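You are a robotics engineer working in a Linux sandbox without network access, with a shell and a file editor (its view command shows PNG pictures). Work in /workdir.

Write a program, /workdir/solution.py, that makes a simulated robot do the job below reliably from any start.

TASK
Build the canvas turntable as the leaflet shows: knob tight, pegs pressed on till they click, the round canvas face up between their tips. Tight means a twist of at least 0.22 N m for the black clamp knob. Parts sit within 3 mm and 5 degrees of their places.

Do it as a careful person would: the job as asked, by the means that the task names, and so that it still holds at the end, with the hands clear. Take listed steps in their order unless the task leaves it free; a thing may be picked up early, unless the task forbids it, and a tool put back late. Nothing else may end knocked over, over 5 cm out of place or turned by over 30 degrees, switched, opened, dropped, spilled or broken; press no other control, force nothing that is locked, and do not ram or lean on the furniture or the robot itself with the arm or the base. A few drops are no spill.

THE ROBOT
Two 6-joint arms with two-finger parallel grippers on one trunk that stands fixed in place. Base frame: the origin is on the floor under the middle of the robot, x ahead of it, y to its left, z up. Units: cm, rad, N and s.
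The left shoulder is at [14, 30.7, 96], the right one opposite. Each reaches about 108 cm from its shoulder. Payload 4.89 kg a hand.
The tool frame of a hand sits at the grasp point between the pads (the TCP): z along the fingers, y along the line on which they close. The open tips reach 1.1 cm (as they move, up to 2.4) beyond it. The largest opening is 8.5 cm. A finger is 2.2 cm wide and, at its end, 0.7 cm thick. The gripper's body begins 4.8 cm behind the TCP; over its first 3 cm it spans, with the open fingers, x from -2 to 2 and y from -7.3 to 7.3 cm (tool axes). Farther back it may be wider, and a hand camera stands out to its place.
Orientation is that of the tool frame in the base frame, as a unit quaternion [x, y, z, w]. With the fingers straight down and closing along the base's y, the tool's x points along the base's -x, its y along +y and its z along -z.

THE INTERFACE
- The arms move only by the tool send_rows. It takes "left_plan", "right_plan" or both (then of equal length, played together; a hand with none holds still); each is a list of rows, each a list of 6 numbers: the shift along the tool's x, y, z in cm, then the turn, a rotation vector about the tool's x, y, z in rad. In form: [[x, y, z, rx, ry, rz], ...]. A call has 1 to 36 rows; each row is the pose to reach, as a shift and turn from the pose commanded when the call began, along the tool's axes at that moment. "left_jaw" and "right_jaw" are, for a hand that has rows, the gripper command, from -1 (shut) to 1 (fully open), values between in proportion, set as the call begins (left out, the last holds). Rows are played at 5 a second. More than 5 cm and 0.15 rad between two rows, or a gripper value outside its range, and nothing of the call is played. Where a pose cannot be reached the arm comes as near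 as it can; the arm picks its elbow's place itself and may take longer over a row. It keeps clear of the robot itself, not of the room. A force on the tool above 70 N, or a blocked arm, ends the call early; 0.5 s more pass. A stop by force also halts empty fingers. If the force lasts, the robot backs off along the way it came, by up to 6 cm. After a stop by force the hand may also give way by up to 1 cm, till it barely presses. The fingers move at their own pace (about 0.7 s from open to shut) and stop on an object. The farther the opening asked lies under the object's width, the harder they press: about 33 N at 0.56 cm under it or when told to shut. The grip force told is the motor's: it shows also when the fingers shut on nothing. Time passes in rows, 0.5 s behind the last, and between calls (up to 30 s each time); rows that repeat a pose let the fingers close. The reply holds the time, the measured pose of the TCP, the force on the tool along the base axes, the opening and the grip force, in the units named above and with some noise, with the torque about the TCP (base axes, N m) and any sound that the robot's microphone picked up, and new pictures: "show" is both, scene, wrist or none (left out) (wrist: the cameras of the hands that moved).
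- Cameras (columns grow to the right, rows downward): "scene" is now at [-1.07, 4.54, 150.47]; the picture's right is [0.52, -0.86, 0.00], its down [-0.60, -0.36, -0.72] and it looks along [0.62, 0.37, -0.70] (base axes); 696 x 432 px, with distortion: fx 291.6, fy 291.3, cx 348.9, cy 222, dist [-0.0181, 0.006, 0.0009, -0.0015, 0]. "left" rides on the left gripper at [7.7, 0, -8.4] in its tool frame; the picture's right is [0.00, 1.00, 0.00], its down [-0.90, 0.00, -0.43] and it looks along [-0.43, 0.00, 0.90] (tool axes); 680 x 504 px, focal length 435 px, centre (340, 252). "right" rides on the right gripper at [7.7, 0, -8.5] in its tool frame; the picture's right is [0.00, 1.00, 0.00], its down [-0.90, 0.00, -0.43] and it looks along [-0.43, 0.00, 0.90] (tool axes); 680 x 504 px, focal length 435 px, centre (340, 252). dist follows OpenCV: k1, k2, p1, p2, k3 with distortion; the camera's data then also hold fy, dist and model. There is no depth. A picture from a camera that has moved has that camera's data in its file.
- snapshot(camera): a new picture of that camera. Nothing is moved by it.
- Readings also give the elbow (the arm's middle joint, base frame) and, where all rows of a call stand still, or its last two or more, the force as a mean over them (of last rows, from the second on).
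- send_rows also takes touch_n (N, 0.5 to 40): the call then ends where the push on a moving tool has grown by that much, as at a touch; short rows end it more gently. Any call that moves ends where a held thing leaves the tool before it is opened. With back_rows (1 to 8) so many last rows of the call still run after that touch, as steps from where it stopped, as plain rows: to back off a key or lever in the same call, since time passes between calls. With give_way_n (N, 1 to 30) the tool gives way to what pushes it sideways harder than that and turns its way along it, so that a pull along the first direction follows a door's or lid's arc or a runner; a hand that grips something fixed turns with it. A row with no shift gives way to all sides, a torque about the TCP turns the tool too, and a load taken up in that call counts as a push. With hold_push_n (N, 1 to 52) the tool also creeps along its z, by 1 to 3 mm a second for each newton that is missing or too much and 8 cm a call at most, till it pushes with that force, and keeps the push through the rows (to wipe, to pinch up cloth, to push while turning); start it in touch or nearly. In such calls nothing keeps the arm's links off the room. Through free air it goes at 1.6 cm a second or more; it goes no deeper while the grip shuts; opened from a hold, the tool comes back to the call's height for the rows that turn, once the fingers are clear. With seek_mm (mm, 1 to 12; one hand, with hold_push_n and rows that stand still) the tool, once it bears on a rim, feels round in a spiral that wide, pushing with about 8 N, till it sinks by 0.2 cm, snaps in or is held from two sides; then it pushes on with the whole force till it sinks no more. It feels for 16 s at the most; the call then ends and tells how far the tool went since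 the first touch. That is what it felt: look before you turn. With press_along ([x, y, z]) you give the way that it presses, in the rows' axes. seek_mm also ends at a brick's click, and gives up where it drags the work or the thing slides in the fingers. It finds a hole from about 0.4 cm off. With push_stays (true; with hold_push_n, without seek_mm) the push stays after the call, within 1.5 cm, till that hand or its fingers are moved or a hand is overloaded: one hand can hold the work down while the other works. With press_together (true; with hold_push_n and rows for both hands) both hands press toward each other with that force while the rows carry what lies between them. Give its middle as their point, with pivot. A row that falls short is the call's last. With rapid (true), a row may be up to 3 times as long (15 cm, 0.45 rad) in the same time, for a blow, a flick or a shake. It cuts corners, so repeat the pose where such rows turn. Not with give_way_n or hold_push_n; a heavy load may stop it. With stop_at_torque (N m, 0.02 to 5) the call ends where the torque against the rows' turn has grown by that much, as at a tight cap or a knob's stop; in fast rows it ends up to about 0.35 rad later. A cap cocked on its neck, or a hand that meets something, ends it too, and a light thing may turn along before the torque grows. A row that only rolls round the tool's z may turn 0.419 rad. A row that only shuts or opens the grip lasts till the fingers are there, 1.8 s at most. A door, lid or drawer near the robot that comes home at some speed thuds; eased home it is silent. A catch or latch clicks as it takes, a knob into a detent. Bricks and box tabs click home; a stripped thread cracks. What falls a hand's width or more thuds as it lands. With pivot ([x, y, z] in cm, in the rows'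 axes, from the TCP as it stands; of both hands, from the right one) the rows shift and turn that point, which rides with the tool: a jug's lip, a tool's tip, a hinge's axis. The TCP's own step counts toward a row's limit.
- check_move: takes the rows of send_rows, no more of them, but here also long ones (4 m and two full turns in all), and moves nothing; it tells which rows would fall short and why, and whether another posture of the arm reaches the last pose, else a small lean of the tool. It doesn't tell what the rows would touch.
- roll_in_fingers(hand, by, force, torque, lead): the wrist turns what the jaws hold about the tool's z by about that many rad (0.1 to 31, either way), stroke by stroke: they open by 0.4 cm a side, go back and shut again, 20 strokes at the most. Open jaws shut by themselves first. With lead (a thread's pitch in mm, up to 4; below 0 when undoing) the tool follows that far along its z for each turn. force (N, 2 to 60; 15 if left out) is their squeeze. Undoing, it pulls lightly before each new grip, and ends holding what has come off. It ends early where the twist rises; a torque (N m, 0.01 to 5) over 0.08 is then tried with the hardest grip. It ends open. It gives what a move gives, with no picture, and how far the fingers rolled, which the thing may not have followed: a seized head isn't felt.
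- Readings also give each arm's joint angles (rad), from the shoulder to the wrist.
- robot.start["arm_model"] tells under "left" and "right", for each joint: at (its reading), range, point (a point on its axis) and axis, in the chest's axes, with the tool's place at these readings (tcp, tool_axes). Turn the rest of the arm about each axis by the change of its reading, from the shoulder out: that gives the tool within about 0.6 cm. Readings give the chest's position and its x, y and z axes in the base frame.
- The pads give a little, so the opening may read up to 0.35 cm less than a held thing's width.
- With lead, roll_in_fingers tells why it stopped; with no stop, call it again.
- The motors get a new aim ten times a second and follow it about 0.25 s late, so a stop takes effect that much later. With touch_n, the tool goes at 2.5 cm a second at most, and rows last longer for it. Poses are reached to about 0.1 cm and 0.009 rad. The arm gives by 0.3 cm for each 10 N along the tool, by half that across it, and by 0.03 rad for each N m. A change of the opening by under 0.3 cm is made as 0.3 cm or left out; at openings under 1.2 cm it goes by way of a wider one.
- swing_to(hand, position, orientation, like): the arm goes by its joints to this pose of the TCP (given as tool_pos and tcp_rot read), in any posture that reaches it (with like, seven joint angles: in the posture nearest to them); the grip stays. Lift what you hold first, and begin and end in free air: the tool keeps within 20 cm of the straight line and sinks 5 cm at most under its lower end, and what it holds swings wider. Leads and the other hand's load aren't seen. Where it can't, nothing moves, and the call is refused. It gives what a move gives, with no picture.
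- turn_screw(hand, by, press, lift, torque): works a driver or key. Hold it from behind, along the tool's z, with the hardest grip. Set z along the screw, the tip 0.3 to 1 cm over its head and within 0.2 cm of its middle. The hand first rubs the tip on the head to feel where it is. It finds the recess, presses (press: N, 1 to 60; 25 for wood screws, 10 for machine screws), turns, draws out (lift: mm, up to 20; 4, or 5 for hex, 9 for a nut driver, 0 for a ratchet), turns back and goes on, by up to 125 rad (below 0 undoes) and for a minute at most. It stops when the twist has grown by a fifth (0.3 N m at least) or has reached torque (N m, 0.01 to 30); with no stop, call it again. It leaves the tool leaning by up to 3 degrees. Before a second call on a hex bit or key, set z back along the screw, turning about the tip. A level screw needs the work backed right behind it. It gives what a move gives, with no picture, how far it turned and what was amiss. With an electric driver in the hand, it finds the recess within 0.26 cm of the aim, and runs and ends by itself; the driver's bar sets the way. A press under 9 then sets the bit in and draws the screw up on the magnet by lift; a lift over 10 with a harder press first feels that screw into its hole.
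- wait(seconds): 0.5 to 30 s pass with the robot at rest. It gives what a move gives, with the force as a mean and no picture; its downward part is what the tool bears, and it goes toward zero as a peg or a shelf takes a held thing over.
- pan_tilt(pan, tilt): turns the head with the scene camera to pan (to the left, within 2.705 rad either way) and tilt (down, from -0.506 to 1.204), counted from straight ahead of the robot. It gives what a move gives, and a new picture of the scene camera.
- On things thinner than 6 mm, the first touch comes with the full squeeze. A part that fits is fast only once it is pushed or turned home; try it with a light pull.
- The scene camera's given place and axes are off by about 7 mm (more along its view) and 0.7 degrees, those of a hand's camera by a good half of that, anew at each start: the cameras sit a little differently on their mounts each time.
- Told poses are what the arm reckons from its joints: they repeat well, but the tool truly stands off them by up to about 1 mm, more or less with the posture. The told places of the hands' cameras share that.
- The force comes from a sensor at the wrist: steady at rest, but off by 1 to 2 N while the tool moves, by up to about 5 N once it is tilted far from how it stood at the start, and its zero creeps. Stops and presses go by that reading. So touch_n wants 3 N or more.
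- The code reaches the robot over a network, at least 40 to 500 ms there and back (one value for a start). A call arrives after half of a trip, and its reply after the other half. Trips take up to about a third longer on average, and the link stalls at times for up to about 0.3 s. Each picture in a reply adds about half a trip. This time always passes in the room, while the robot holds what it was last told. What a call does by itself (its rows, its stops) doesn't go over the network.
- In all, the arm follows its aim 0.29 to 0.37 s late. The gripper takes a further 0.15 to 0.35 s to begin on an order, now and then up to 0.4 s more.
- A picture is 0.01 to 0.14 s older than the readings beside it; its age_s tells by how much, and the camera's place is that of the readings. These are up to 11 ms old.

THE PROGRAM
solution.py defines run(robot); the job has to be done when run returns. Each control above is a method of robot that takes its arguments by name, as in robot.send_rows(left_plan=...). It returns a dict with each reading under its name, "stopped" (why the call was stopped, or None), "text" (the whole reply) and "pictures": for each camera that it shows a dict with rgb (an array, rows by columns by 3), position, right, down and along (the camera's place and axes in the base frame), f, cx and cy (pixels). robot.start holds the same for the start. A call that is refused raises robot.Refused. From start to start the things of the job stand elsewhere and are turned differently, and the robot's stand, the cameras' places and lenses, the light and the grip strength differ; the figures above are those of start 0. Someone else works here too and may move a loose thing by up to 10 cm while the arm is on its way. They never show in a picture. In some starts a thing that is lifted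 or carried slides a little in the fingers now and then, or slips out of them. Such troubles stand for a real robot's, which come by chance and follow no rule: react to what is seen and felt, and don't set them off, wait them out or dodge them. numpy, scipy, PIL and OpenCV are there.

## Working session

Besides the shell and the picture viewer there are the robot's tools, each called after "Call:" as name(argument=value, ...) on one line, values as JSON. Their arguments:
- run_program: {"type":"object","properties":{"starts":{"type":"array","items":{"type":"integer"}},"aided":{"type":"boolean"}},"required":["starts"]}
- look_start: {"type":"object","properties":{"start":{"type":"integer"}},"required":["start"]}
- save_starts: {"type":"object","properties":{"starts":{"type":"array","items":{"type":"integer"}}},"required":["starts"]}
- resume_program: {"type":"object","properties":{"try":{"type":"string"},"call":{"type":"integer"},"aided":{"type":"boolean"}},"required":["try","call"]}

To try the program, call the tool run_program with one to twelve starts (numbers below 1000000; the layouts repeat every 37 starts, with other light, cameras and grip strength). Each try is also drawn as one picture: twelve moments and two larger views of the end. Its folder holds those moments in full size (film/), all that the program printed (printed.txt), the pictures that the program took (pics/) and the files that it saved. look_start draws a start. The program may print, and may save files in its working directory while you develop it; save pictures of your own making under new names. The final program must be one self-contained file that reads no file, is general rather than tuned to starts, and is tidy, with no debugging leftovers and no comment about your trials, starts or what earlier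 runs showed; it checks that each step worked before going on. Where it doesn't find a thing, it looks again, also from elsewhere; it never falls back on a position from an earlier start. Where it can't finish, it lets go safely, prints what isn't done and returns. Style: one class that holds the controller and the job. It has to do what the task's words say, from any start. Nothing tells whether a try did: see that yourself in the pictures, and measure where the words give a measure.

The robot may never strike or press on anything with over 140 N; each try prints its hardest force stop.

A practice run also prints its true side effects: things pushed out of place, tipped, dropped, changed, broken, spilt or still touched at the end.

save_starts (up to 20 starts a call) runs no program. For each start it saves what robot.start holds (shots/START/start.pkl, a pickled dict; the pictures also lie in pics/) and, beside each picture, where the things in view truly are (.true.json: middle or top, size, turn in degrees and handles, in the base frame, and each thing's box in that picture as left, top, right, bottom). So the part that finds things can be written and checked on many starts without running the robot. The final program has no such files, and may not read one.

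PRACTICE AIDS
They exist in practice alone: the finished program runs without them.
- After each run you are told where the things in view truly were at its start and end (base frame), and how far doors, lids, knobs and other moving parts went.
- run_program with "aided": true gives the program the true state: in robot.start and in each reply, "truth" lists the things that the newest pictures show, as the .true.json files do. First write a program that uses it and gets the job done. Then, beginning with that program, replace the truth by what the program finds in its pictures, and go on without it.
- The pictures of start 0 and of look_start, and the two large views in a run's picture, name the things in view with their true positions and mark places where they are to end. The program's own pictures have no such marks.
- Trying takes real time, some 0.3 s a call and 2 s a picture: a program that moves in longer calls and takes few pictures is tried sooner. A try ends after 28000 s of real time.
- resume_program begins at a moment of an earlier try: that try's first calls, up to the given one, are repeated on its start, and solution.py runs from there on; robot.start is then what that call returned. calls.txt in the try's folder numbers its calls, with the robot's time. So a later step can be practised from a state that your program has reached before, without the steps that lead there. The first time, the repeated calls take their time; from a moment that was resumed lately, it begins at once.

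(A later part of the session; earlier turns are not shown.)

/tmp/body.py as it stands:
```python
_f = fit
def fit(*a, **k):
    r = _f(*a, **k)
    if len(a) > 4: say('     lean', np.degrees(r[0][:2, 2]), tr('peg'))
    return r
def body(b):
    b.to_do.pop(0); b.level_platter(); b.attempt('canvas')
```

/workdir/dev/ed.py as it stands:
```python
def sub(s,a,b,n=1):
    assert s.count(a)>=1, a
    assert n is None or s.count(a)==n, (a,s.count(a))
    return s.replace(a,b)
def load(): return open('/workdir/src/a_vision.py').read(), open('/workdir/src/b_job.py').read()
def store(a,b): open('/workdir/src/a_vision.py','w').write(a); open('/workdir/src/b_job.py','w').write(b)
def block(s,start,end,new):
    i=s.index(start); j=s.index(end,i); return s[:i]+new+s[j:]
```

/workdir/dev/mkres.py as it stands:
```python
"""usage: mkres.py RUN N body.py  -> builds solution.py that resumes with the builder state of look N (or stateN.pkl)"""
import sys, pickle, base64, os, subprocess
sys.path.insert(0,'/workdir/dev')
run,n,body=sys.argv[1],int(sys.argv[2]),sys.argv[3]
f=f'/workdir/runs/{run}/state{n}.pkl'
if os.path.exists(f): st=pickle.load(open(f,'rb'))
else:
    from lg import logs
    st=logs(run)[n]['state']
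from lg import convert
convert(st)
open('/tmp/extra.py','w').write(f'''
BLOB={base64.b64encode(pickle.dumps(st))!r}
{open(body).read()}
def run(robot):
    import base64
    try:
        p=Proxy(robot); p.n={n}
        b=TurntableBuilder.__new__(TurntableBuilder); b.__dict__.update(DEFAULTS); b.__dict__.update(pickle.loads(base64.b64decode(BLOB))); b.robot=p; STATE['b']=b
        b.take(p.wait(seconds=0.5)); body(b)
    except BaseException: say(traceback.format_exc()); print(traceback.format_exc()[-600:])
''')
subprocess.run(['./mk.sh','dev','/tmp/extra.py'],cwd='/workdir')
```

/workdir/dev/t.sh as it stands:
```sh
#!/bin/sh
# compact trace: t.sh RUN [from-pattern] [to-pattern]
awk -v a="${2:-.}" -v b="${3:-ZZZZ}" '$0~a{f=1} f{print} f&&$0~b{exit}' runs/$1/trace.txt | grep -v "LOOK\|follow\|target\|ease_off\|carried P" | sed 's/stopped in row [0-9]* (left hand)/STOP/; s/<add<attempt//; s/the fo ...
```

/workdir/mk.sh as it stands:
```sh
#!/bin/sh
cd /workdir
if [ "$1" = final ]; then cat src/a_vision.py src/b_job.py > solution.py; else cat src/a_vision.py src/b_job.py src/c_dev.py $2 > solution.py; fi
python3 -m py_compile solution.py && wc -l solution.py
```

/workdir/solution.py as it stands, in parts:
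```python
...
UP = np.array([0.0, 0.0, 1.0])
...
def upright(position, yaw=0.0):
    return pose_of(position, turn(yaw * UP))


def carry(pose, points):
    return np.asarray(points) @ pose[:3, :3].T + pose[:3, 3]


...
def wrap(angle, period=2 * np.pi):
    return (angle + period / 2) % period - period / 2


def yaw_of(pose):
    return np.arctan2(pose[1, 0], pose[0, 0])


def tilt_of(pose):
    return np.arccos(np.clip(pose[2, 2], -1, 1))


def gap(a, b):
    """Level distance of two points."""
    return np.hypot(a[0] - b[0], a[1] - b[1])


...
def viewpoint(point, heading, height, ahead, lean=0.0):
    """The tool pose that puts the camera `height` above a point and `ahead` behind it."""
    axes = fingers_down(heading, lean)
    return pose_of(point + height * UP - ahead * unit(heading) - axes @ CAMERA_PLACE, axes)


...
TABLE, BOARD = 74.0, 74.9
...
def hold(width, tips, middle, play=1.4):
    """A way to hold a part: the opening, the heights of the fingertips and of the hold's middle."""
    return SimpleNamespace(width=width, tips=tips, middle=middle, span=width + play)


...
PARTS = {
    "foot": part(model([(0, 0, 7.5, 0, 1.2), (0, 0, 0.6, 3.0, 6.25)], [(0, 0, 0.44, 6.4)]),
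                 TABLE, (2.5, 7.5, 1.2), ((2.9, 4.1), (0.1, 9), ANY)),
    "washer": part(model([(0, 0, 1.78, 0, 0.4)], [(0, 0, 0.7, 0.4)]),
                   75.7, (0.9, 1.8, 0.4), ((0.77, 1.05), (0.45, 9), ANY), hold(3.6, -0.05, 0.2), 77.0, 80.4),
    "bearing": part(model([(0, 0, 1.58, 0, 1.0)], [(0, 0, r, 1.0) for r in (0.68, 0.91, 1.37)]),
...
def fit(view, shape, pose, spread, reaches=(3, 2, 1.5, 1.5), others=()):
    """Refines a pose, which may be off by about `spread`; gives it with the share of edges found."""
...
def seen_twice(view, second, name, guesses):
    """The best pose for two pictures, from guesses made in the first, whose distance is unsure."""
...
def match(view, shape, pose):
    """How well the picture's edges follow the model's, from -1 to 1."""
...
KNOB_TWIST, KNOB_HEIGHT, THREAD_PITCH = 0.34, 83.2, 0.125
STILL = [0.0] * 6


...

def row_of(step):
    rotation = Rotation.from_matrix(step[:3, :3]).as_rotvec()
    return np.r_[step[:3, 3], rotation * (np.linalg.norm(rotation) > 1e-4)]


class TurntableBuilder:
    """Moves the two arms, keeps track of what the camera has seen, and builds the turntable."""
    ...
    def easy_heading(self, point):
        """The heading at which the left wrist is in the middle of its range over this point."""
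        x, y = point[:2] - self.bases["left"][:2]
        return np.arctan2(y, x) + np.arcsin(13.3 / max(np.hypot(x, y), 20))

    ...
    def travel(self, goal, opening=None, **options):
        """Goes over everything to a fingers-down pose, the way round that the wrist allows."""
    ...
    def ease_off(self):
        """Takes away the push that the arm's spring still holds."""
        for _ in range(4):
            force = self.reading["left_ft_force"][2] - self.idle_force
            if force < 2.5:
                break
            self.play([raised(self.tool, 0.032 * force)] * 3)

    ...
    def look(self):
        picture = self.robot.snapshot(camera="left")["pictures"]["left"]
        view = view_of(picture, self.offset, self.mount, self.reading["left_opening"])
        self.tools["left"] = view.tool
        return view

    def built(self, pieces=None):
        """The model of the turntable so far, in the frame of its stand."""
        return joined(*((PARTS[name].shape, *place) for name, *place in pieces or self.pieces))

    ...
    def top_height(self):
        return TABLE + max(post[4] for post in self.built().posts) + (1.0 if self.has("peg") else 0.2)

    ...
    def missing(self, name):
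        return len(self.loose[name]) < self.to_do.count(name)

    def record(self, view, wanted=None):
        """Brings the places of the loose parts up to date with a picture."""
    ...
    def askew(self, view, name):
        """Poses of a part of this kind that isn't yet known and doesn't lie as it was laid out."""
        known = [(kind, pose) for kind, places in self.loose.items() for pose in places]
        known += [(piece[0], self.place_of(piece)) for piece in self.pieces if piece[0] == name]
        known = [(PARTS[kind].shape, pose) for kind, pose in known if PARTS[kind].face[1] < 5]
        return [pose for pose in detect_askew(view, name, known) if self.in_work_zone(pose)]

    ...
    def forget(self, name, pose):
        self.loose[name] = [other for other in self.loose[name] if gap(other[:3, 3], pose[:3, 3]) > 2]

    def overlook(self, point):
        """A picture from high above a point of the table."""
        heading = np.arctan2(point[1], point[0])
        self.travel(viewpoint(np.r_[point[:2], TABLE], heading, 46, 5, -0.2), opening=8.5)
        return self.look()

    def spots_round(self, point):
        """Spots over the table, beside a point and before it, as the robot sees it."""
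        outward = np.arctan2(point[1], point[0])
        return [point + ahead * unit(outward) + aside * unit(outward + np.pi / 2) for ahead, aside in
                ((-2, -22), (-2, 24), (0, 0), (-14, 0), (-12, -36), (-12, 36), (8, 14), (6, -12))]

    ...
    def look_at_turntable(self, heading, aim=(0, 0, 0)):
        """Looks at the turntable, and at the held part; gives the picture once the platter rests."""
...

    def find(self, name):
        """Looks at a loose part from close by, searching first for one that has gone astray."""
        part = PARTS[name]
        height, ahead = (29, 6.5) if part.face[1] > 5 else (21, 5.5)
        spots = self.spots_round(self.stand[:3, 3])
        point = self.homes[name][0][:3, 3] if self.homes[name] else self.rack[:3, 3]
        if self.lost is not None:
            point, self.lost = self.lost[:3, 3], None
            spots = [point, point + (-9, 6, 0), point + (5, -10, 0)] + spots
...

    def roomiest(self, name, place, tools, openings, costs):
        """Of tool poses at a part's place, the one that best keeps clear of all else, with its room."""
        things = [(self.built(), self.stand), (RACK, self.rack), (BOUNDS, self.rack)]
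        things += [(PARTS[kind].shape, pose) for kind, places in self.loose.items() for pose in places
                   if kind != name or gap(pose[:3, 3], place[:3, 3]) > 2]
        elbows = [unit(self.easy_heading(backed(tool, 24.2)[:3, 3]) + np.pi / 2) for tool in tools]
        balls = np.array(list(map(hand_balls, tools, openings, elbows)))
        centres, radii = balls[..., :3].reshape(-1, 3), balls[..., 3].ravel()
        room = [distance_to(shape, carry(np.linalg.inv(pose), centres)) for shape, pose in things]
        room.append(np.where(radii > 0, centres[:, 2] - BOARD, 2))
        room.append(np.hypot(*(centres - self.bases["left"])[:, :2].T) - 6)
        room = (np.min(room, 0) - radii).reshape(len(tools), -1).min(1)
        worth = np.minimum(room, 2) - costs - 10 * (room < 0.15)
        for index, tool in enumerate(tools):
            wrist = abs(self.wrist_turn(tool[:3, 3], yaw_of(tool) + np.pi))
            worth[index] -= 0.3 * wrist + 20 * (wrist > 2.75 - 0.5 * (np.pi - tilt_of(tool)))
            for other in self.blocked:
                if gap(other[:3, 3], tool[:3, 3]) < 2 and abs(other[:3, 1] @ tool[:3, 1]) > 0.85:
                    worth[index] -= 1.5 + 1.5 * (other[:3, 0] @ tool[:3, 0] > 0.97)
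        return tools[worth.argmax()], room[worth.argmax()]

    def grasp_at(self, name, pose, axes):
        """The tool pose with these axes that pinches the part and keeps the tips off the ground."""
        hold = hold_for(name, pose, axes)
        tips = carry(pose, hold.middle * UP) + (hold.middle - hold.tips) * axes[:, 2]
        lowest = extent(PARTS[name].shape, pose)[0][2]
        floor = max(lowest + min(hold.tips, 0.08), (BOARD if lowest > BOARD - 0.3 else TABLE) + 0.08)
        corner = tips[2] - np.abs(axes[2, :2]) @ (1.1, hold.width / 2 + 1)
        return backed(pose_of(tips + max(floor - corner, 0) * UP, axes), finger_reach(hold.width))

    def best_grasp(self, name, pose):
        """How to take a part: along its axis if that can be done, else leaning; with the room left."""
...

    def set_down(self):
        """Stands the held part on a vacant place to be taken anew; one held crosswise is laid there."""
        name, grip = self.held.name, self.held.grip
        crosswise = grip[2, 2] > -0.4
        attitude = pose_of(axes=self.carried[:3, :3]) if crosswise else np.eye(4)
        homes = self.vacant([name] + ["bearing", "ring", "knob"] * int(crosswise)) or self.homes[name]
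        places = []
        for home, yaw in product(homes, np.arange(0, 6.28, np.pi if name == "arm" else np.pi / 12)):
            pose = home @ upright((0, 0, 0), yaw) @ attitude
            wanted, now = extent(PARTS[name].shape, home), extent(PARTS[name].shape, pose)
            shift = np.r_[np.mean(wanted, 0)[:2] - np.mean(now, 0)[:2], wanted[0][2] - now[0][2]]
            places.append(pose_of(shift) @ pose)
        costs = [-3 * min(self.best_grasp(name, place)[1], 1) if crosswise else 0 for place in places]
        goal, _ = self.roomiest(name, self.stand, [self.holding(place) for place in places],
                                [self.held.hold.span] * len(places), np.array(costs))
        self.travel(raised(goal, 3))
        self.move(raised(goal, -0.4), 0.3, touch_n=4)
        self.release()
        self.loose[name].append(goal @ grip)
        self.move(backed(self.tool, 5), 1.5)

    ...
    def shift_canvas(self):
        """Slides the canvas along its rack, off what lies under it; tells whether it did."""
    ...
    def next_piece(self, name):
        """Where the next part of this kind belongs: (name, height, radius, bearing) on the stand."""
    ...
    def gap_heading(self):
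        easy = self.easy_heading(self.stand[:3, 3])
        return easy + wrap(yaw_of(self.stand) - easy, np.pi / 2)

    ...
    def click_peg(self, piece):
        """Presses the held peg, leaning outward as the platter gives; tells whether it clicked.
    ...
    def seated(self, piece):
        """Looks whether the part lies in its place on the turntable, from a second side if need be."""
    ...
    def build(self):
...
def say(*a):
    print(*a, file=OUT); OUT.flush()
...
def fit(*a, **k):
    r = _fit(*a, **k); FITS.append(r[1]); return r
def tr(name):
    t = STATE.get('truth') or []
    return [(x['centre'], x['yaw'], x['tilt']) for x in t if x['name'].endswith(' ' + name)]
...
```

View /workdir/v.png

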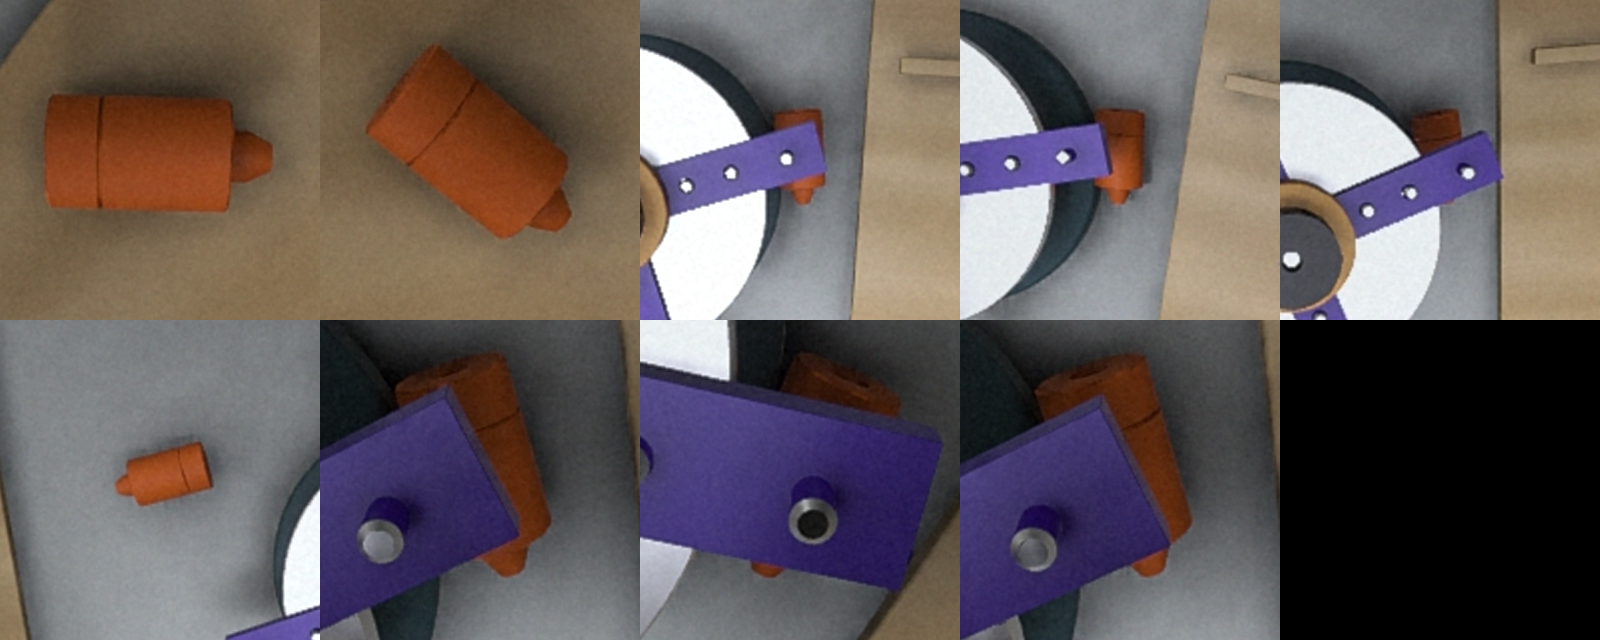

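```bash
cd /workdir && cat > dev/e32.py <<'E'
from ed import *
a,b=load()
b=sub(b,'''def row_of(step):''','''def middle_of(name, pose):
    return carry(pose, PARTS[name].hold.middle * UP)


def row_of(step):''')
b=block(b,'''    def find(self, name):''','''    def roomiest(''','''    def beside_foot(self, point):
        return point[2] < 78 and 5 < gap(point, self.stand[:3, 3]) < 13

    def facing(self, point):
        """The heading for a look at a point; under the turntable's arms the camera sees from outside."""
        x, y, _ = self.stand[:3, 3] - point
        return np.arctan2(y, x) if self.beside_foot(point) else self.easy_heading(point)

    def peer(self, point, heading, height, ahead, opening=None):
        """A picture of a point from close by, with the fingers clear of the turntable."""
        goal = viewpoint(point, heading, height, 10 if self.beside_foot(point) else ahead)
        if gap(goal[:3, 3], self.stand[:3, 3]) < 17:
            goal[2, 3] = max(goal[2, 3], self.top_height() + 3)
        self.travel(goal, opening)
        return self.look()

    def find(self, name):
        """Looks at a loose part from close by, searching first for one that has gone astray."""
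        part = PARTS[name]
        height, ahead = (29, 6.5) if part.face[1] > 5 else (21, 5.5)
        spots = self.spots_round(self.stand[:3, 3])
        point = self.homes[name][0][:3, 3] if self.homes[name] else self.rack[:3, 3]
        if self.lost is not None:
            point, self.lost = self.lost[:3, 3], None
            spots = [point, point + (-9, 6, 0), point + (5, -10, 0)] + spots
        misses = 0
        while misses < 5:
            if self.missing(name) and spots:
                self.record(self.overlook(spots.pop(0)), name)
            elif self.loose[name]:
                pose = min(self.loose[name], key=self.turn_of)
                point = middle_of(name, pose) - part.hold.middle * UP
                heading = self.facing(point) + (0, 0.7, -0.7, 1.4, -1.4)[misses]
                if name != "canvas" and tilt_of(pose) < 0.05 and not misses and not self.beside_foot(point):
                    heading = yaw_of(self.best_grasp(name, pose)[0]) + np.pi
                view = self.peer(point, heading, height, ahead, part.hold.span if name != "canvas" else 8.5)
                self.forget(name, pose)
                remembered = list(self.loose[name])
                self.record(view, name)
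                for other in self.loose[name]:
                    if gap(middle_of(name, other), point) < 2 and all(other is not old for old in remembered):
                        return self.settled(view, name, other)
                spots, misses = [point] + spots, misses + 1
            elif part.face[1] < 5 and gap(point, self.rack[:3, 3]) < 20 and self.shift_canvas():
                spots = [carry(self.rack, (-10, 0, 0))]
            else:
                break
        raise LookupError(f"The {name} isn't to be found.")

    def settled(self, view, name, pose):
        """A part's pose measured again: level on what bears it, or else with a second picture."""
        part, eye = PARTS[name], view.camera[:3, 3]
        height = min((part.rest, part.seat, BOARD, TABLE), key=lambda z: abs(z - pose[2, 3]))
        point = eye + (pose[:3, 3] - eye) * (height - eye[2]) / (pose[2, 3] - eye[2])
        twist = 0.05 if name in ("arm", "platter") else 0.0
        best, _ = fit(view, part.shape, upright(point, yaw_of(pose)), [1, 1, 0, 0, 0, twist])
        self.forget(name, pose)
        if name == "canvas" or tilt_of(pose) > 0.07 or abs(height - pose[2, 3]) > 0.7:
            view.blockers.append((self.built(), self.stand))
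            guesses = [guess for guess in self.askew(view, name) if gap(guess[:3, 3], point) < 6] + [pose]
            if match(view, part.shape, guesses[0]) > match(view, part.shape, best) + 0.1:
                point[:2] += middle_of(name, pose)[:2] - pose[:2, 3]
                heading = self.facing(point)
                heading -= np.copysign(0.8 if self.beside_foot(point) else 1.2,
                                       wrap(yaw_of(view.tool) + np.pi - heading))
                second = self.peer(point, heading, eye[2] - height, 8)
                second.blockers += view.blockers[1:]
                best = seen_twice(view, second, name, guesses[:6])
        self.loose[name].append(best)
        return best

''')
b=sub(b,'''        costs = [-3 * min(self.best_grasp(name, place)[1], 1) if crosswise else 0 for place in places]
''','''        costs = [-3 * self.room_along(name, place) if crosswise else 0 for place in places]
''')
b=sub(b,'''    def set_down(self):''','''    def room_along(self, name, pose):
        """The room, up to 1, for a grasp with which a part that lies so can be stood up."""
        tool, room = self.best_grasp(name, pose)
        return min(room, 1) * (tool[:3, 2] @ pose[:3, 2] < CROSSWISE)

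    def set_down(self):''')
b=sub(b,"crosswise = grip[2, 2] > -0.4","crosswise = grip[2, 2] > CROSSWISE")
b=sub(b,'''STILL = [0.0] * 6
''','''CROSSWISE = -0.4  # A part whose axis has a larger cosine with the fingers can't be stood up.
STILL = [0.0] * 6
''')
b=sub(b,"tips = carry(pose, hold.middle * UP) + (hold.middle - hold.tips) * axes[:, 2]","tips = carry(pose, hold.middle * UP) + (hold.middle - hold.tips) * axes[:, 2]")
store(a,b)
E
cd dev && python3 e32.py && cd .. && ./mk.sh dev && cat > dev/b31.py <<'E'
def cont(b):
    for n in ('find_foot','survey'): setattr(TurntableBuilder, n, lambda s: None)
    _park = TurntableBuilder.park_right_hand
    TurntableBuilder.park_right_hand = lambda s: _park(s) if s.steadying else None
    b.build(); print('BUILT')
def body(b):
    b.look(); say('peg truth', tr('peg'), tr('platter'))
    b.clicked = False
    piece = b.next_piece('peg'); say('piece', piece)
    # force the shoulder path: the two body pushes are made weak
    _push = TurntableBuilder.push
    def push(s, force, *a, **k): return _push(s, min(force, 26) if s.held else force, *a, **k)
    TurntableBuilder.push = push
    _rel = TurntableBuilder.release
    def release(s):
        s.look(); say('before release', tr('peg'), tr('platter')); _rel(s); s.look(); say('after release', tr('peg'), tr('platter'))
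    TurntableBuilder.release = release
    r = b.click_peg(piece); say('clicked', r)
    TurntableBuilder.push = _push; TurntableBuilder.release = _rel
    b.ease_off(); b.release()
    if r and b.seated(piece): b.to_do.pop(0)
    else: b.look_at_turntable(b.gap_heading())
    cont(b)
E
python3 dev/mkres.py 024_start57 263 dev/b31.py && python3 - <<'E'
import re
s=open('/workdir/solution.py').read()
print(s.count('p.n=263'))
E
```

```text
1769 solution.py
1802 solution.py
1
```

Call:
resume_program(try="024_start57", call=266, aided=true)

```text
start 57: the program ran to its end; ended at 1302 s after 287 calls; force stops 0; side effects: none; picture: runs/026_start57/film.png
truly, at the start (base frame, cm): turntable foot middle [60.2, 54.5, 77.2], turned -58.0 degrees; bronze thrust washer middle [41.5, 81.5, 75.9], turned -45.0 degrees; ball bearing middle [72.6, 33.5, 75.4], turned -47.0 degrees; aluminium platter middle [50.9, 73.5, 78.7], turned -25.0 degrees; purple turntable arm middle [31.1, 70.1, 76.6], turned 45.0 degrees; purple turntable arm middle [34.9, 66.2, 76.6], turned -135.0 degrees; purple turntable arm middle [38.7, 62.4, 76.6], turned -135.0 degrees; purple turntable arm middle [42.5, 58.6, 76.6], turned 45.0 degrees; yellow clamp ring middle [77.9, 27.8, 75.5], turned -47.0 degrees; round blank canvas middle [88.3, 35.8, 79.7], turned -47.0 degrees; black clamp knob middle [83.8, 21.4, 75.8], turned -47.0 degrees; orange canvas peg middle [67.7, 27.8, 77.2], turned -47.0 degrees; orange canvas peg middle [71.4, 23.8, 77.2], turned -47.0 degrees; orange canvas peg middle [75.0, 19.8, 77.2], turned -47.0 degrees; orange canvas peg middle [78.7, 15.9, 77.2], turned -47.0 degrees; arm board middle [42.8, 70.3, 75.4], turned -45.0 degrees
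truly, at the end (base frame, cm): turntable foot middle [60.2, 54.5, 77.2], turned -58.0 degrees; aluminium platter middle [60.2, 54.5, 81.4], turned -27.0 degrees; purple turntable arm middle [55.1, 57.1, 82.1], turned 153.0 degrees; purple turntable arm middle [57.6, 49.5, 82.1], turned -115.0 degrees; purple turntable arm middle [62.8, 59.6, 82.1], turned 62.0 degrees; yellow clamp ring middle [60.1, 54.5, 82.6], turned -44.0 degrees; round blank canvas middle [88.3, 35.8, 79.7], turned -47.0 degrees; black clamp knob middle [60.2, 54.5, 84.1], turned 43.0 degrees; orange canvas peg middle [64.0, 61.9, 84.4], turned 31.0 degrees; orange canvas peg middle [52.9, 58.3, 84.4], turned -59.0 degrees; orange canvas peg middle [67.5, 27.8, 77.2], turned 75.0 degrees; orange canvas peg middle [56.5, 47.2, 84.4], turned 25.0 degrees; canvas board middle [82.8, 30.7, 76.4], turned -47.0 degrees; clean stir stick middle [117.7, 31.3, 83.9], turned -145.0 degrees; turntable leaflet middle [90.6, 69.0, 87.3], turned -42.0 degrees; clean stir stick middle [118.1, 27.1, 83.9], turned -24.0 degrees
truly, parts that move: berry bottle lid turns from 0 (shut) to 150 (open) degrees: 0 at the start, 0 to 0 on the way, 0 at the end; teal card tray front wall turns from 90 (shut) to 0 (open) degrees: 0 at the start, 0 to 0 on the way, 0 at the end; violet bottle lid turns from 0 (shut) to 150 (open) degrees: 0 at the start, 0 to 0 on the way, 0 at the end
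peg FAILED@295 peg FAILED@311 peg@331 peg@351 peg FAILED@367 The peg slipped from the fingers.
peg FAILED@378 peg FAILED@412 peg FAILED@432 peg FAILED@470 peg FAILED@502 peg FAILED@534 peg FAILED@550 Traceback (most recent call last):
  File "solution.py", line 1801, in run
    b.take(p.wait(seconds=0.5)); body(b)
                                 ~~~~^^^
  File "solution.py", line 1794, in body
    cont(b)
    ~~~~^^^
  File "solution.py", line 1776, in cont
    b.build(); print('BUILT')
    ~~~~~~~^^
  File "solution.py", line 1665, in build
    raise RuntimeError(f"the {self.to_do[0]} won't go into its place")
RuntimeError: the peg won't go into its place
```

```bash
cd /workdir && grep -v "^#[0-9]* LOOK" runs/026_start57/trace.txt | sed -n 1,32p | sed 's/ t[0-9.]* / /; s/ j7 [-0-9.]*//' | cut -c1-260
```

```text
#264  n0 {'seconds': 0.5} l[53.05, 59.14, 85.9] F[-4.5, 2.7, 7.8] Mz-0.04 w2.37
peg truth [([63.6, 62.0, 84.5], 32.0, 4), ([64.4, 41.3, 75.2], -129.0, 90), ([53.1, 59.2, 84.8], -56.0, 0), ([78.7, 15.9, 77.2], -47.0, 0)] [([60.0, 54.5, 81.5], -27.0, 4)]
piece ('peg', 8.0, 8.3, np.float64(2.356194490192345))
#266 push<push<click_peg n6 {'hold_push_n': 26} l[52.94, 59.25, 85.77] F[-6.0, 3.1, 25.4] Mz-0.04 w2.41
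#267 push<push<click_peg n6 {'hold_push_n': 26} l[52.94, 59.24, 85.77] F[-5.7, 3.1, 25.4] Mz-0.04 w2.41
clicked False
#268 ease_off n3  l[52.96, 59.19, 85.83] F[-1.9, 1.4, 9.5] Mz0.01 w2.41
#269 ease_off n3  l[52.92, 59.14, 85.88] F[-1.0, 0.7, 3.5] Mz0.01 w2.41
#270 ease_off n3  l[52.96, 59.12, 85.9] F[-0.2, 0.0, 2.3] Mz0.01 w2.41
#271 set_opening<release n1 {'left_jaw': -0.11} l[52.97, 59.09, 85.81] F[0.0, -0.4, 0.3] Mz0.03 w3.83
#272 travel<look_at_turntable n10  l[62.6, 54.87, 94.82] F[-0.5, 0.0, -0.1] Mz0.0 w3.83
    follow (~) -> True sup [0.63] P[60.11 54.42 74.  ] yaw18.1 tilt0.0 true [([60.2, 54.5, 77.2], -58.0, 0)] [([60.2, 54.5, 81.4], -26.0, 0)]
#274 travel<look_at_turntable n3  l[62.75, 54.84, 94.69] F[-0.7, -0.2, -0.2] Mz0.03 w3.83
    follow (~) -> True sup [0.62] P[60.12 54.41 74.  ] yaw18.2 tilt0.0 true [([60.2, 54.5, 77.2], -58.0, 0)] [([60.2, 54.5, 81.4], -26.0, 0)]
#276 travel<overlook<find n9 {'left_jaw': 1.0} l[74.24, 37.15, 110.19] F[-0.3, -0.6, -0.7] Mz0.04 w8.52
#278 travel<overlook<find n14 {'left_jaw': 1.0} l[43.11, 71.71, 110.13] F[0.0, -0.7, -0.6] Mz0.01 w8.52
#280 travel<peer<find n19 {'left_jaw': -0.11} l[53.07, 62.86, 89.68] F[-0.2, -0.2, 0.2] Mz0.01 w3.8
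#282 travel<peer<settled n10  l[52.17, 61.2, 89.72] F[0.0, -0.5, 0.3] Mz0.02 w3.8
    find (peg) -> P[53.21 59.49 75.15] yaw6.4 tilt88.6 sup [0.44 0.44 0.39 0.4 ] ([54.6, 61.5, 75.2], -34.0, 90)
#284 travel<grasp<add n13 {'left_jaw': 0.38} l[52.71, 62.65, 79.55] F[-0.8, -0.6, 1.9] Mz0.11 w5.92
#286 move<grasp<add n9 {'touch_n': 5} l[54.01, 61.92, 76.57] F[-0.4, -0.7, 1.5] Mz0.1 w5.92
#287 set_opening<grasp<add n1 {'left_jaw': -1.0} l[54.0, 61.91, 76.58] F[-0.5, -0.8, 1.6] Mz0.1 w4.68
    grasp (peg) -> True sup [0.44 0.39 0.4  0.71] 
#288 move<add<attempt n6  l[52.45, 62.93, 80.06] F[-0.4, -1.0, 0.9] Mz0.1 w4.68
    measure_grip (~) -> True sup [0.59 0.75] grip [ 0.06 -2.35  1.55] tilt [-0.9 57.3] at [51.7  60.6  78.65] true ([53.1, 62.7, 78.6], -33.0, 90)
#290 travel<set_down<add n25  l[70.56, 24.33, 80.54] F[-0.6, -0.5, 1.5] Mz0.05 w4.68
#291 move<set_down<add n14 {'touch_n': 4} l[70.59, 24.29, 77.44] F[-0.2, -0.7, 1.4] Mz0.08 w4.68 stopped in row 13 (left hand): the force on the tool changed by as much as was asked; the commanded pose now l
#292 set_opening<release<set_down n1 {'left_jaw': 0.44} l[70.59, 24.29, 77.44] F[-0.4, -0.6, 1.5] Mz0.08 w6.12
#293 move<set_down<add n6  l[68.19, 24.45, 81.81] F[-0.3, -0.5, 1.0] Mz0.06 w6.12
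    set_down () -> None sup [] 
#294 travel<look_at_turntable<attempt n16  l[62.68, 55.22, 94.8] F[0.1, -0.4, -0.2] Mz0.03 w6.12
    follow (~) -> True sup [0.62] P[60.1  54.38 74.  ] yaw18.3 tilt0.0 true [([60.2, 54.5, 77.2], -58.0, 0)] [([60.2, 54.5, 81.4], -26.0, 0)]
```

```bash
cd /workdir && dev/t.sh 026_start57 'peg@351' | cut -c1-165 | grep -v "^#[0-9]* travel<\(seated\|overlook\|peer\)\|set_opening\|^#[0-9]* move n\|<grasp<add" | head -120
```

```text
===== peg@351
    find (peg) -> P[71.07 21.99 75.96] yaw-94.0 tilt88.2  ([71.3, 24.3, 76.1], -3.0, 90)
    grasp (peg) -> True  
    measure_grip (~) -> True  grip [ 0.77 -0.03  3.24] tilt [-32.6   0.6] at [71.4  25.38 78.17] true ([71.6, 27.6, 78.2], -4.0, 90)
#362 travel<set_down<add n31  l[66.31, 27.76, 80.99] F[-0.8, -0.6, 1.8] Mz0.07 w2.31
#363 move<set_down<add n14 {'touch_n': 4} l[66.37, 27.82, 78.1] F[-0.9, -0.7, 2.0] Mz0.07 w2.31 STOP: 
#365 move<set_down<add n6  l[63.48, 27.71, 82.16] F[-0.7, -0.4, 1.1] Mz0.05 w3.8
    set_down () -> None  
#366 travel<look_at_turntable<attempt n16  l[62.66, 55.36, 94.77] F[-0.4, -1.0, -0.3] Mz0.01 w3.8
===== peg FAILED@367
    find (peg) -> P[67.65 27.87 74.9 ] yaw0.0 tilt0.0  ([67.8, 27.9, 77.2], -103.0, 0)
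    grasp (peg) -> True  
    measure_grip (~) -> True  grip [ 0.   -0.    3.35] tilt [-0.3 -0.2] at [67.72 27.82 78.85] true ([67.7, 27.8, 81.2], -104.0, 0)
#376 travel<look_at_turntable<thread n12  l[67.75, 27.82, 91.51] F[-0.2, -0.7, -0.6] Mz0.0 w0.0 STOP: the held thing left the tool; the commanded pose is now the mea
#377 travel<look_at_turntable<attempt n10  l[62.58, 55.27, 94.81] F[-0.2, -1.0, -0.1] Mz0.03 w0.0
===== peg FAILED@378
    find (peg) -> P[68.96 27.82 76.14] yaw180.0 tilt89.7  ([71.4, 27.8, 76.1], -90.0, 90)
    grasp (peg) -> False  
#389 travel<look_at_turntable<attempt n18  l[79.31, 26.42, 86.27] F[-2.0, -0.8, -2.9] Mz-0.05 w3.83 OOR: row 1 (row 1: joint 3 at its end (1 is at the should
#390 travel<look_at_turntable<attempt n18  l[79.31, 26.45, 86.51] F[-1.7, -0.8, -2.7] Mz-0.05 w3.83 OOR: row 1 (row 1: joint 3 at its end (1 is at the should
#391 travel<look_at_turntable<attempt n18  l[79.38, 26.42, 86.78] F[-1.9, -0.8, -3.0] Mz-0.06 w3.83 OOR: row 1 (row 1: joint 3 at its end (1 is at the should
#393 travel<look_at_turntable<attempt n18  l[79.4, 26.41, 87.03] F[-2.0, -1.0, -2.1] Mz-0.05 w3.83 OOR: row 1 (row 1: joint 3 at its end (1 is at the should
#394 travel<look_at_turntable<attempt n18  l[79.51, 26.48, 87.21] F[-1.9, -0.9, -2.7] Mz-0.06 w3.83 OOR: row 1 (row 1: joint 3 at its end (1 is at the should
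#395 travel<look_at_turntable<attempt n18  l[79.5, 26.4, 87.46] F[-2.0, -0.6, -2.9] Mz-0.05 w3.83 OOR: row 1 (row 1: joint 3 at its end (1 is at the should
#397 travel<look_at_turntable<attempt n20  l[79.52, 26.48, 87.73] F[-1.9, -0.5, -2.4] Mz-0.03 w3.83 OOR: row 1 (row 1: joint 3 at its end (1 is at the should
#398 travel<look_at_turntable<attempt n20  l[79.59, 26.46, 87.87] F[-1.9, -0.9, -2.9] Mz-0.04 w3.83 OOR: row 1 (row 1: joint 3 at its end (1 is at the should
#399 travel<look_at_turntable<attempt n20  l[79.56, 26.45, 88.1] F[-2.1, -0.5, -2.9] Mz-0.03 w3.83 OOR: row 1 (row 1: joint 3 at its end (1 is at the should
#401 travel<look_at_turntable<attempt n18  l[79.7, 26.43, 88.23] F[-2.1, -0.6, -2.5] Mz-0.04 w3.83 OOR: row 1 (row 1: joint 3 at its end (1 is at the should
#402 travel<look_at_turntable<attempt n18  l[79.68, 26.45, 88.34] F[-2.0, -0.9, -2.6] Mz-0.06 w3.83 OOR: row 1 (row 1: joint 3 at its end (1 is at the should
#403 travel<look_at_turntable<attempt n18  l[79.76, 26.48, 88.56] F[-2.2, -0.5, -2.8] Mz-0.03 w3.83 OOR: row 1 (row 1: joint 3 at its end (1 is at the should
#405 travel<look_at_turntable<attempt n20  l[79.75, 26.48, 88.76] F[-1.9, -0.5, -2.6] Mz-0.04 w3.83 OOR: row 1 (row 1: joint 3 at its end (1 is at the should
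#406 travel<look_at_turntable<attempt n20  l[79.74, 26.43, 88.95] F[-1.9, -0.7, -2.9] Mz-0.03 w3.83 OOR: row 1 (row 1: joint 3 at its end (1 is at the should
#407 travel<look_at_turntable<attempt n19  l[79.82, 26.48, 89.15] F[-1.8, -0.9, -2.7] Mz-0.06 w3.83 OOR: row 1 (row 1: joint 3 at its end (1 is at the should
#409 travel<look_at_turntable<attempt n17  l[79.84, 26.44, 89.35] F[-1.7, -1.0, -2.9] Mz-0.06 w3.83 OOR: row 1 (row 1: joint 3 at its end (1 is at the should
#410 travel<look_at_turntable<attempt n17  l[79.9, 26.48, 89.56] F[-2.1, -0.6, -2.4] Mz-0.05 w3.83 OOR: row 1 (row 1: joint 3 at its end (1 is at the should
#411 travel<look_at_turntable<attempt n17  l[79.87, 26.48, 89.77] F[-1.9, -0.8, -2.4] Mz-0.05 w3.83 OOR: row 1 (row 1: joint 3 at its end (1 is at the should
===== peg FAILED@412
    find (peg) -> P[69.01 27.83 76.  ] yaw28.6 tilt89.4  ([71.4, 27.8, 76.1], -90.0, 90)
    grasp (peg) -> True  
    measure_grip (~) -> True  grip [-0.04 -2.35  1.14] tilt [ 0.4 57.3] at [68.95 27.74 80.01] true ([71.4, 27.8, 80.1], -90.0, 90)
#427 travel<set_down<add n22  l[67.56, 28.22, 80.21] F[-0.9, -0.4, 0.1] Mz0.01 w4.68
#428 move<set_down<add n14 {'touch_n': 4} l[67.59, 28.28, 77.13] F[-0.9, -0.9, 1.2] Mz0.02 w4.68 STOP: 
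#430 move<set_down<add n6  l[67.61, 28.34, 82.18] F[-0.5, -0.6, 0.0] Mz-0.01 w6.12
    set_down () -> None  
#431 travel<look_at_turntable<attempt n13  l[62.58, 55.21, 94.73] F[-0.7, -0.8, 0.0] Mz0.01 w6.12
===== peg FAILED@432
    find (peg) -> P[67.49 26.04 76.1 ] yaw-90.4 tilt88.4  ([67.6, 28.3, 76.1], 0.0, 90)
    grasp (peg) -> True  
    measure_grip (~) -> True  grip [-1.45 -0.    2.82] tilt [47.3 -0.1] at [67.47 28.21 79.36] true ([67.6, 30.6, 79.4], 0.0, 90)
#443 travel<set_down<add n31  l[69.14, 27.72, 80.71] F[-2.7, -1.1, -3.6] Mz-0.09 w2.31
#444 move<set_down<add n14 {'touch_n': 4} l[69.01, 27.8, 77.59] F[-3.2, -0.9, -2.8] Mz-0.06 w2.31 STOP: 
#446 move<set_down<add n6  l[72.94, 27.84, 80.36] F[-3.3, -0.7, -3.6] Mz-0.05 w3.83
    set_down () -> None  
#447 travel<look_at_turntable<attempt n20  l[72.95, 27.84, 80.36] F[-3.1, -0.9, -3.5] Mz-0.06 w3.83 OOR: row 1 (row 1: joint 3 at its end (1 is at the should
#448 travel<look_at_turntable<attempt n20  l[73.0, 27.86, 80.48] F[-3.1, -1.0, -3.8] Mz-0.09 w3.83 OOR: row 1 (row 1: joint 3 at its end (1 is at the should
#449 travel<look_at_turntable<attempt n20  l[73.08, 27.83, 80.59] F[-3.5, -0.9, -3.4] Mz-0.06 w3.83 OOR: row 1 (row 1: joint 3 at its end (1 is at the should
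#451 travel<look_at_turntable<attempt n20  l[73.12, 27.91, 80.69] F[-3.3, -1.3, -3.4] Mz-0.11 w3.83 OOR: row 1 (row 1: joint 3 at its end (1 is at the should
#452 travel<look_at_turntable<attempt n20  l[73.1, 27.89, 80.79] F[-3.2, -1.2, -3.5] Mz-0.11 w3.83 OOR: row 1 (row 1: joint 3 at its end (1 is at the should
#453 travel<look_at_turntable<attempt n20  l[73.23, 27.91, 80.91] F[-3.3, -1.1, -3.6] Mz-0.08 w3.83 OOR: row 1 (row 1: joint 3 at its end (1 is at the should
#455 travel<look_at_turntable<attempt n22  l[73.25, 27.95, 80.99] F[-3.3, -1.1, -3.0] Mz-0.08 w3.83 OOR: row 1 (row 1: joint 3 at its end (1 is at the should
#456 travel<look_at_turntable<attempt n22  l[73.32, 27.91, 81.13] F[-3.3, -0.9, -3.2] Mz-0.04 w3.83 OOR: row 1 (row 1: joint 3 at its end (1 is at the should
#457 travel<look_at_turntable<attempt n22  l[73.39, 27.98, 81.24] F[-3.1, -0.6, -3.5] Mz-0.04 w3.83 OOR: row 1 (row 1: joint 3 at its end (1 is at the should
#459 travel<look_at_turntable<attempt n20  l[73.45, 28.04, 81.34] F[-3.3, -1.0, -3.2] Mz-0.07 w3.83 OOR: row 1 (row 1: joint 3 at its end (1 is at the should
#460 travel<look_at_turntable<attempt n20  l[73.51, 27.97, 81.46] F[-3.5, -0.8, -3.0] Mz-0.05 w3.83 OOR: row 1 (row 1: joint 3 at its end (1 is at the should
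#461 travel<look_at_turntable<attempt n19  l[73.5, 28.02, 81.58] F[-3.3, -1.2, -3.2] Mz-0.09 w3.83 OOR: row 1 (row 1: joint 3 at its end (1 is at the should
#463 travel<look_at_turntable<attempt n21  l[73.56, 28.06, 81.72] F[-3.1, -1.3, -3.3] Mz-0.12 w3.83 OOR: row 1 (row 1: joint 3 at its end (1 is at the should
#464 travel<look_at_turntable<attempt n21  l[73.64, 28.07, 81.77] F[-3.2, -1.2, -3.5] Mz-0.09 w3.83 OOR: row 1 (row 1: joint 3 at its end (1 is at the should
#465 travel<look_at_turntable<attempt n21  l[73.7, 28.09, 81.87] F[-3.2, -1.5, -3.6] Mz-0.12 w3.83 OOR: row 1 (row 1: joint 3 at its end (1 is at the should
#467 travel<look_at_turntable<attempt n19  l[73.68, 28.11, 81.96] F[-3.0, -1.3, -3.7] Mz-0.11 w3.83 OOR: row 1 (row 1: joint 3 at its end (1 is at the should
#468 travel<look_at_turntable<attempt n19  l[73.81, 28.16, 82.17] F[-3.4, -1.0, -3.3] Mz-0.08 w3.83 OOR: row 1 (row 1: joint 3 at its end (1 is at the should
#469 travel<look_at_turntable<attempt n19  l[73.77, 28.16, 82.25] F[-3.4, -1.1, -3.7] Mz-0.11 w3.83 OOR: row 1 (row 1: joint 3 at its end (1 is at the should
===== peg FAILED@470
    find (peg) -> P[67.45 27.82 74.9 ] yaw0.0 tilt0.0  ([67.5, 27.8, 77.2], 75.0, 0)
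    grasp (peg) -> False  
#479 travel<look_at_turntable<attempt n19  l[74.24, 28.3, 83.15] F[-2.9, -1.2, -3.4] Mz-0.11 w3.83 OOR: row 1 (row 1: joint 3 at its end (1 is at the should
#480 travel<look_at_turntable<attempt n19  l[74.31, 28.35, 83.24] F[-2.8, -1.4, -3.4] Mz-0.12 w3.83 OOR: row 1 (row 1: joint 3 at its end (1 is at the should
#481 travel<look_at_turntable<attempt n19  l[74.28, 28.36, 83.35] F[-3.2, -1.3, -3.3] Mz-0.11 w3.83 OOR: row 1 (row 1: joint 3 at its end (1 is at the should
#483 travel<look_at_turntable<attempt n19  l[74.34, 28.35, 83.45] F[-2.9, -1.2, -3.1] Mz-0.11 w3.83 OOR: row 1 (row 1: joint 3 at its end (1 is at the should
#484 travel<look_at_turntable<attempt n19  l[74.44, 28.35, 83.53] F[-3.0, -1.2, -3.3] Mz-0.12 w3.83 OOR: row 1 (row 1: joint 3 at its end (1 is at the should
#485 travel<look_at_turntable<attempt n19  l[74.49, 28.42, 83.72] F[-3.2, -1.4, -3.3] Mz-0.12 w3.83 OOR: row 1 (row 1: joint 3 at its end (1 is at the should
#487 travel<look_at_turntable<attempt n21  l[74.44, 28.42, 83.82] F[-3.2, -1.2, -3.2] Mz-0.1 w3.83 OOR: row 1 (row 1: joint 3 at its end (1 is at the should
#488 travel<look_at_turntable<attempt n21  l[74.58, 28.45, 83.89] F[-3.2, -1.1, -3.1] Mz-0.08 w3.83 OOR: row 1 (row 1: joint 3 at its end (1 is at the should
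#489 travel<look_at_turntable<attempt n21  l[74.56, 28.46, 84.02] F[-3.1, -1.0, -3.1] Mz-0.07 w3.83 OOR: row 1 (row 1: joint 3 at its end (1 is at the should
#491 travel<look_at_turntable<attempt n19  l[74.66, 28.46, 84.19] F[-3.2, -0.9, -3.2] Mz-0.06 w3.83 OOR: row 1 (row 1: joint 3 at its end (1 is at the should
#492 travel<look_at_turntable<attempt n19  l[74.71, 28.44, 84.27] F[-2.9, -1.2, -3.0] Mz-0.09 w3.83 OOR: row 1 (row 1: joint 3 at its end (1 is at the should
#493 travel<look_at_turntable<attempt n19  l[74.75, 28.5, 84.45] F[-3.0, -1.2, -2.7] Mz-0.09 w3.83 OOR: row 1 (row 1: joint 3 at its end (1 is at the should
#495 travel<look_at_turntable<attempt n21  l[74.77, 28.56, 84.54] F[-2.8, -1.4, -3.0] Mz-0.11 w3.83 OOR: row 1 (row 1: joint 3 at its end (1 is at the should
#496 travel<look_at_turntable<attempt n21  l[74.83, 28.6, 84.63] F[-2.4, -0.9, -2.9] Mz-0.06 w3.83 OOR: row 1 (row 1: joint 3 at its end (1 is at the should
#497 travel<look_at_turntable<attempt n21  l[74.9, 28.59, 84.74] F[-2.9, -1.1, -2.7] Mz-0.08 w3.83 OOR: row 1 (row 1: joint 3 at its end (1 is at the should
#499 travel<look_at_turntable<attempt n19  l[74.87, 28.59, 84.84] F[-3.2, -1.4, -2.7] Mz-0.12 w3.83 OOR: row 1 (row 1: joint 3 at its end (1 is at the should
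#500 travel<look_at_turntable<attempt n19  l[74.96, 28.61, 85.06] F[-3.0, -1.4, -3.2] Mz-0.12 w3.83 OOR: row 1 (row 1: joint 3 at its end (1 is at the should
#501 travel<look_at_turntable<attempt n19  l[75.04, 28.62, 85.14] F[-2.9, -1.0, -3.2] Mz-0.05 w3.83 OOR: row 1 (row 1: joint 3 at its end (1 is at the should
===== peg FAILED@502
    find (peg) -> P[67.47 27.84 74.9 ] yaw0.0 tilt0.0  ([67.5, 27.8, 77.2], 75.0, 0)
    grasp (peg) -> False  
#511 travel<look_at_turntable<attempt n19  l[75.3, 28.85, 85.98] F[-2.9, -1.1, -2.8] Mz-0.08 w3.83 OOR: row 1 (row 1: joint 3 at its end (1 is at the should
#512 travel<look_at_turntable<attempt n19  l[75.37, 28.85, 86.05] F[-2.9, -1.2, -3.2] Mz-0.08 w3.83 OOR: row 1 (row 1: joint 3 at its end (1 is at the should
#513 travel<look_at_turntable<attempt n19  l[75.42, 28.9, 86.24] F[-2.9, -1.3, -3.3] Mz-0.09 w3.83 OOR: row 1 (row 1: joint 3 at its end (1 is at the should
#515 travel<look_at_turntable<attempt n19  l[75.52, 28.9, 86.33] F[-3.0, -1.2, -3.2] Mz-0.09 w3.83 OOR: row 1 (row 1: joint 3 at its end (1 is at the should
#516 travel<look_at_turntable<attempt n19  l[75.51, 28.89, 86.44] F[-2.9, -1.3, -3.0] Mz-0.1 w3.83 OOR: row 1 (row 1: joint 3 at its end (1 is at the should
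#517 travel<look_at_turntable<attempt n19  l[75.54, 28.97, 86.61] F[-2.9, -1.3, -3.2] Mz-0.11 w3.83 OOR: row 1 (row 1: joint 3 at its end (1 is at the should
#519 travel<look_at_turntable<attempt n21  l[75.62, 28.95, 86.82] F[-3.2, -1.3, -3.1] Mz-0.09 w3.83 OOR: row 1 (row 1: joint 3 at its end (1 is at the should
#520 travel<look_at_turntable<attempt n21  l[75.62, 28.88, 86.89] F[-2.8, -1.5, -2.9] Mz-0.12 w3.83 OOR: row 1 (row 1: joint 3 at its end (1 is at the should
#521 travel<look_at_turntable<attempt n21  l[75.69, 28.97, 87.0] F[-2.7, -1.6, -2.9] Mz-0.13 w3.83 OOR: row 1 (row 1: joint 3 at its end (1 is at the should
#523 travel<look_at_turntable<attempt n19  l[75.75, 28.94, 87.1] F[-2.9, -1.4, -2.7] Mz-0.09 w3.83 OOR: row 1 (row 1: joint 3 at its end (1 is at the should
#524 travel<look_at_turntable<attempt n19  l[75.8, 29.0, 87.28] F[-2.9, -1.2, -2.9] Mz-0.08 w3.83 OOR: row 1 (row 1: joint 3 at its end (1 is at the should
#525 travel<look_at_turntable<attempt n19  l[75.82, 29.04, 87.36] F[-2.6, -1.5, -2.7] Mz-0.1 w3.83 OOR: row 1 (row 1: joint 3 at its end (1 is at the should
#527 travel<look_at_turntable<attempt n20  l[75.83, 29.04, 87.47] F[-2.5, -1.3, -3.2] Mz-0.12 w3.83 OOR: row 1 (row 1: joint 3 at its end (1 is at the should
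#528 travel<look_at_turntable<attempt n20  l[75.9, 29.03, 87.54] F[-2.7, -1.3, -3.1] Mz-0.11 w3.83 OOR: row 1 (row 1: joint 3 at its end (1 is at the should
#529 travel<look_at_turntable<attempt n20  l[75.92, 29.09, 87.75] F[-2.9, -1.5, -2.9] Mz-0.11 w3.83 OOR: row 1 (row 1: joint 3 at its end (1 is at the should
#531 travel<look_at_turntable<attempt n18  l[75.98, 29.13, 87.85] F[-2.8, -1.5, -3.1] Mz-0.1 w3.83 OOR: row 1 (row 1: joint 3 at its end (1 is at the should
#532 travel<look_at_turntable<attempt n18  l[75.97, 29.13, 87.95] F[-2.6, -1.3, -3.0] Mz-0.08 w3.83 OOR: row 1 (row 1: joint 3 at its end (1 is at the should
#533 travel<look_at_turntable<attempt n18  l[76.02, 29.12, 88.04] F[-3.0, -1.2, -2.8] Mz-0.06 w3.83 OOR: row 1 (row 1: joint 3 at its end (1 is at the should
===== peg FAILED@534
    find (peg) -> P[67.43 27.79 74.9 ] yaw0.0 tilt0.0  ([67.5, 27.8, 77.2], 75.0, 0)
    make_room (peg P[67.43 27.79 74.9 ] yaw0.0 tilt0.0) -> False  
    grasp (peg) -> False  
#543 travel<look_at_turntable<attempt n18  l[76.32, 29.29, 89.06] F[-2.8, -1.3, -3.1] Mz-0.1 w3.83 OOR: row 1 (row 1: joint 3 at its end (1 is at the should
#544 travel<look_at_turntable<attempt n18  l[76.37, 29.36, 89.17] F[-2.9, -1.6, -3.1] Mz-0.12 w3.83 OOR: row 1 (row 1: joint 3 at its end (1 is at the should
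#545 travel<look_at_turntable<attempt n17  l[76.39, 29.33, 89.32] F[-2.9, -1.6, -3.1] Mz-0.12 w3.83 OOR: row 1 (row 1: joint 3 at its end (1 is at the should
```

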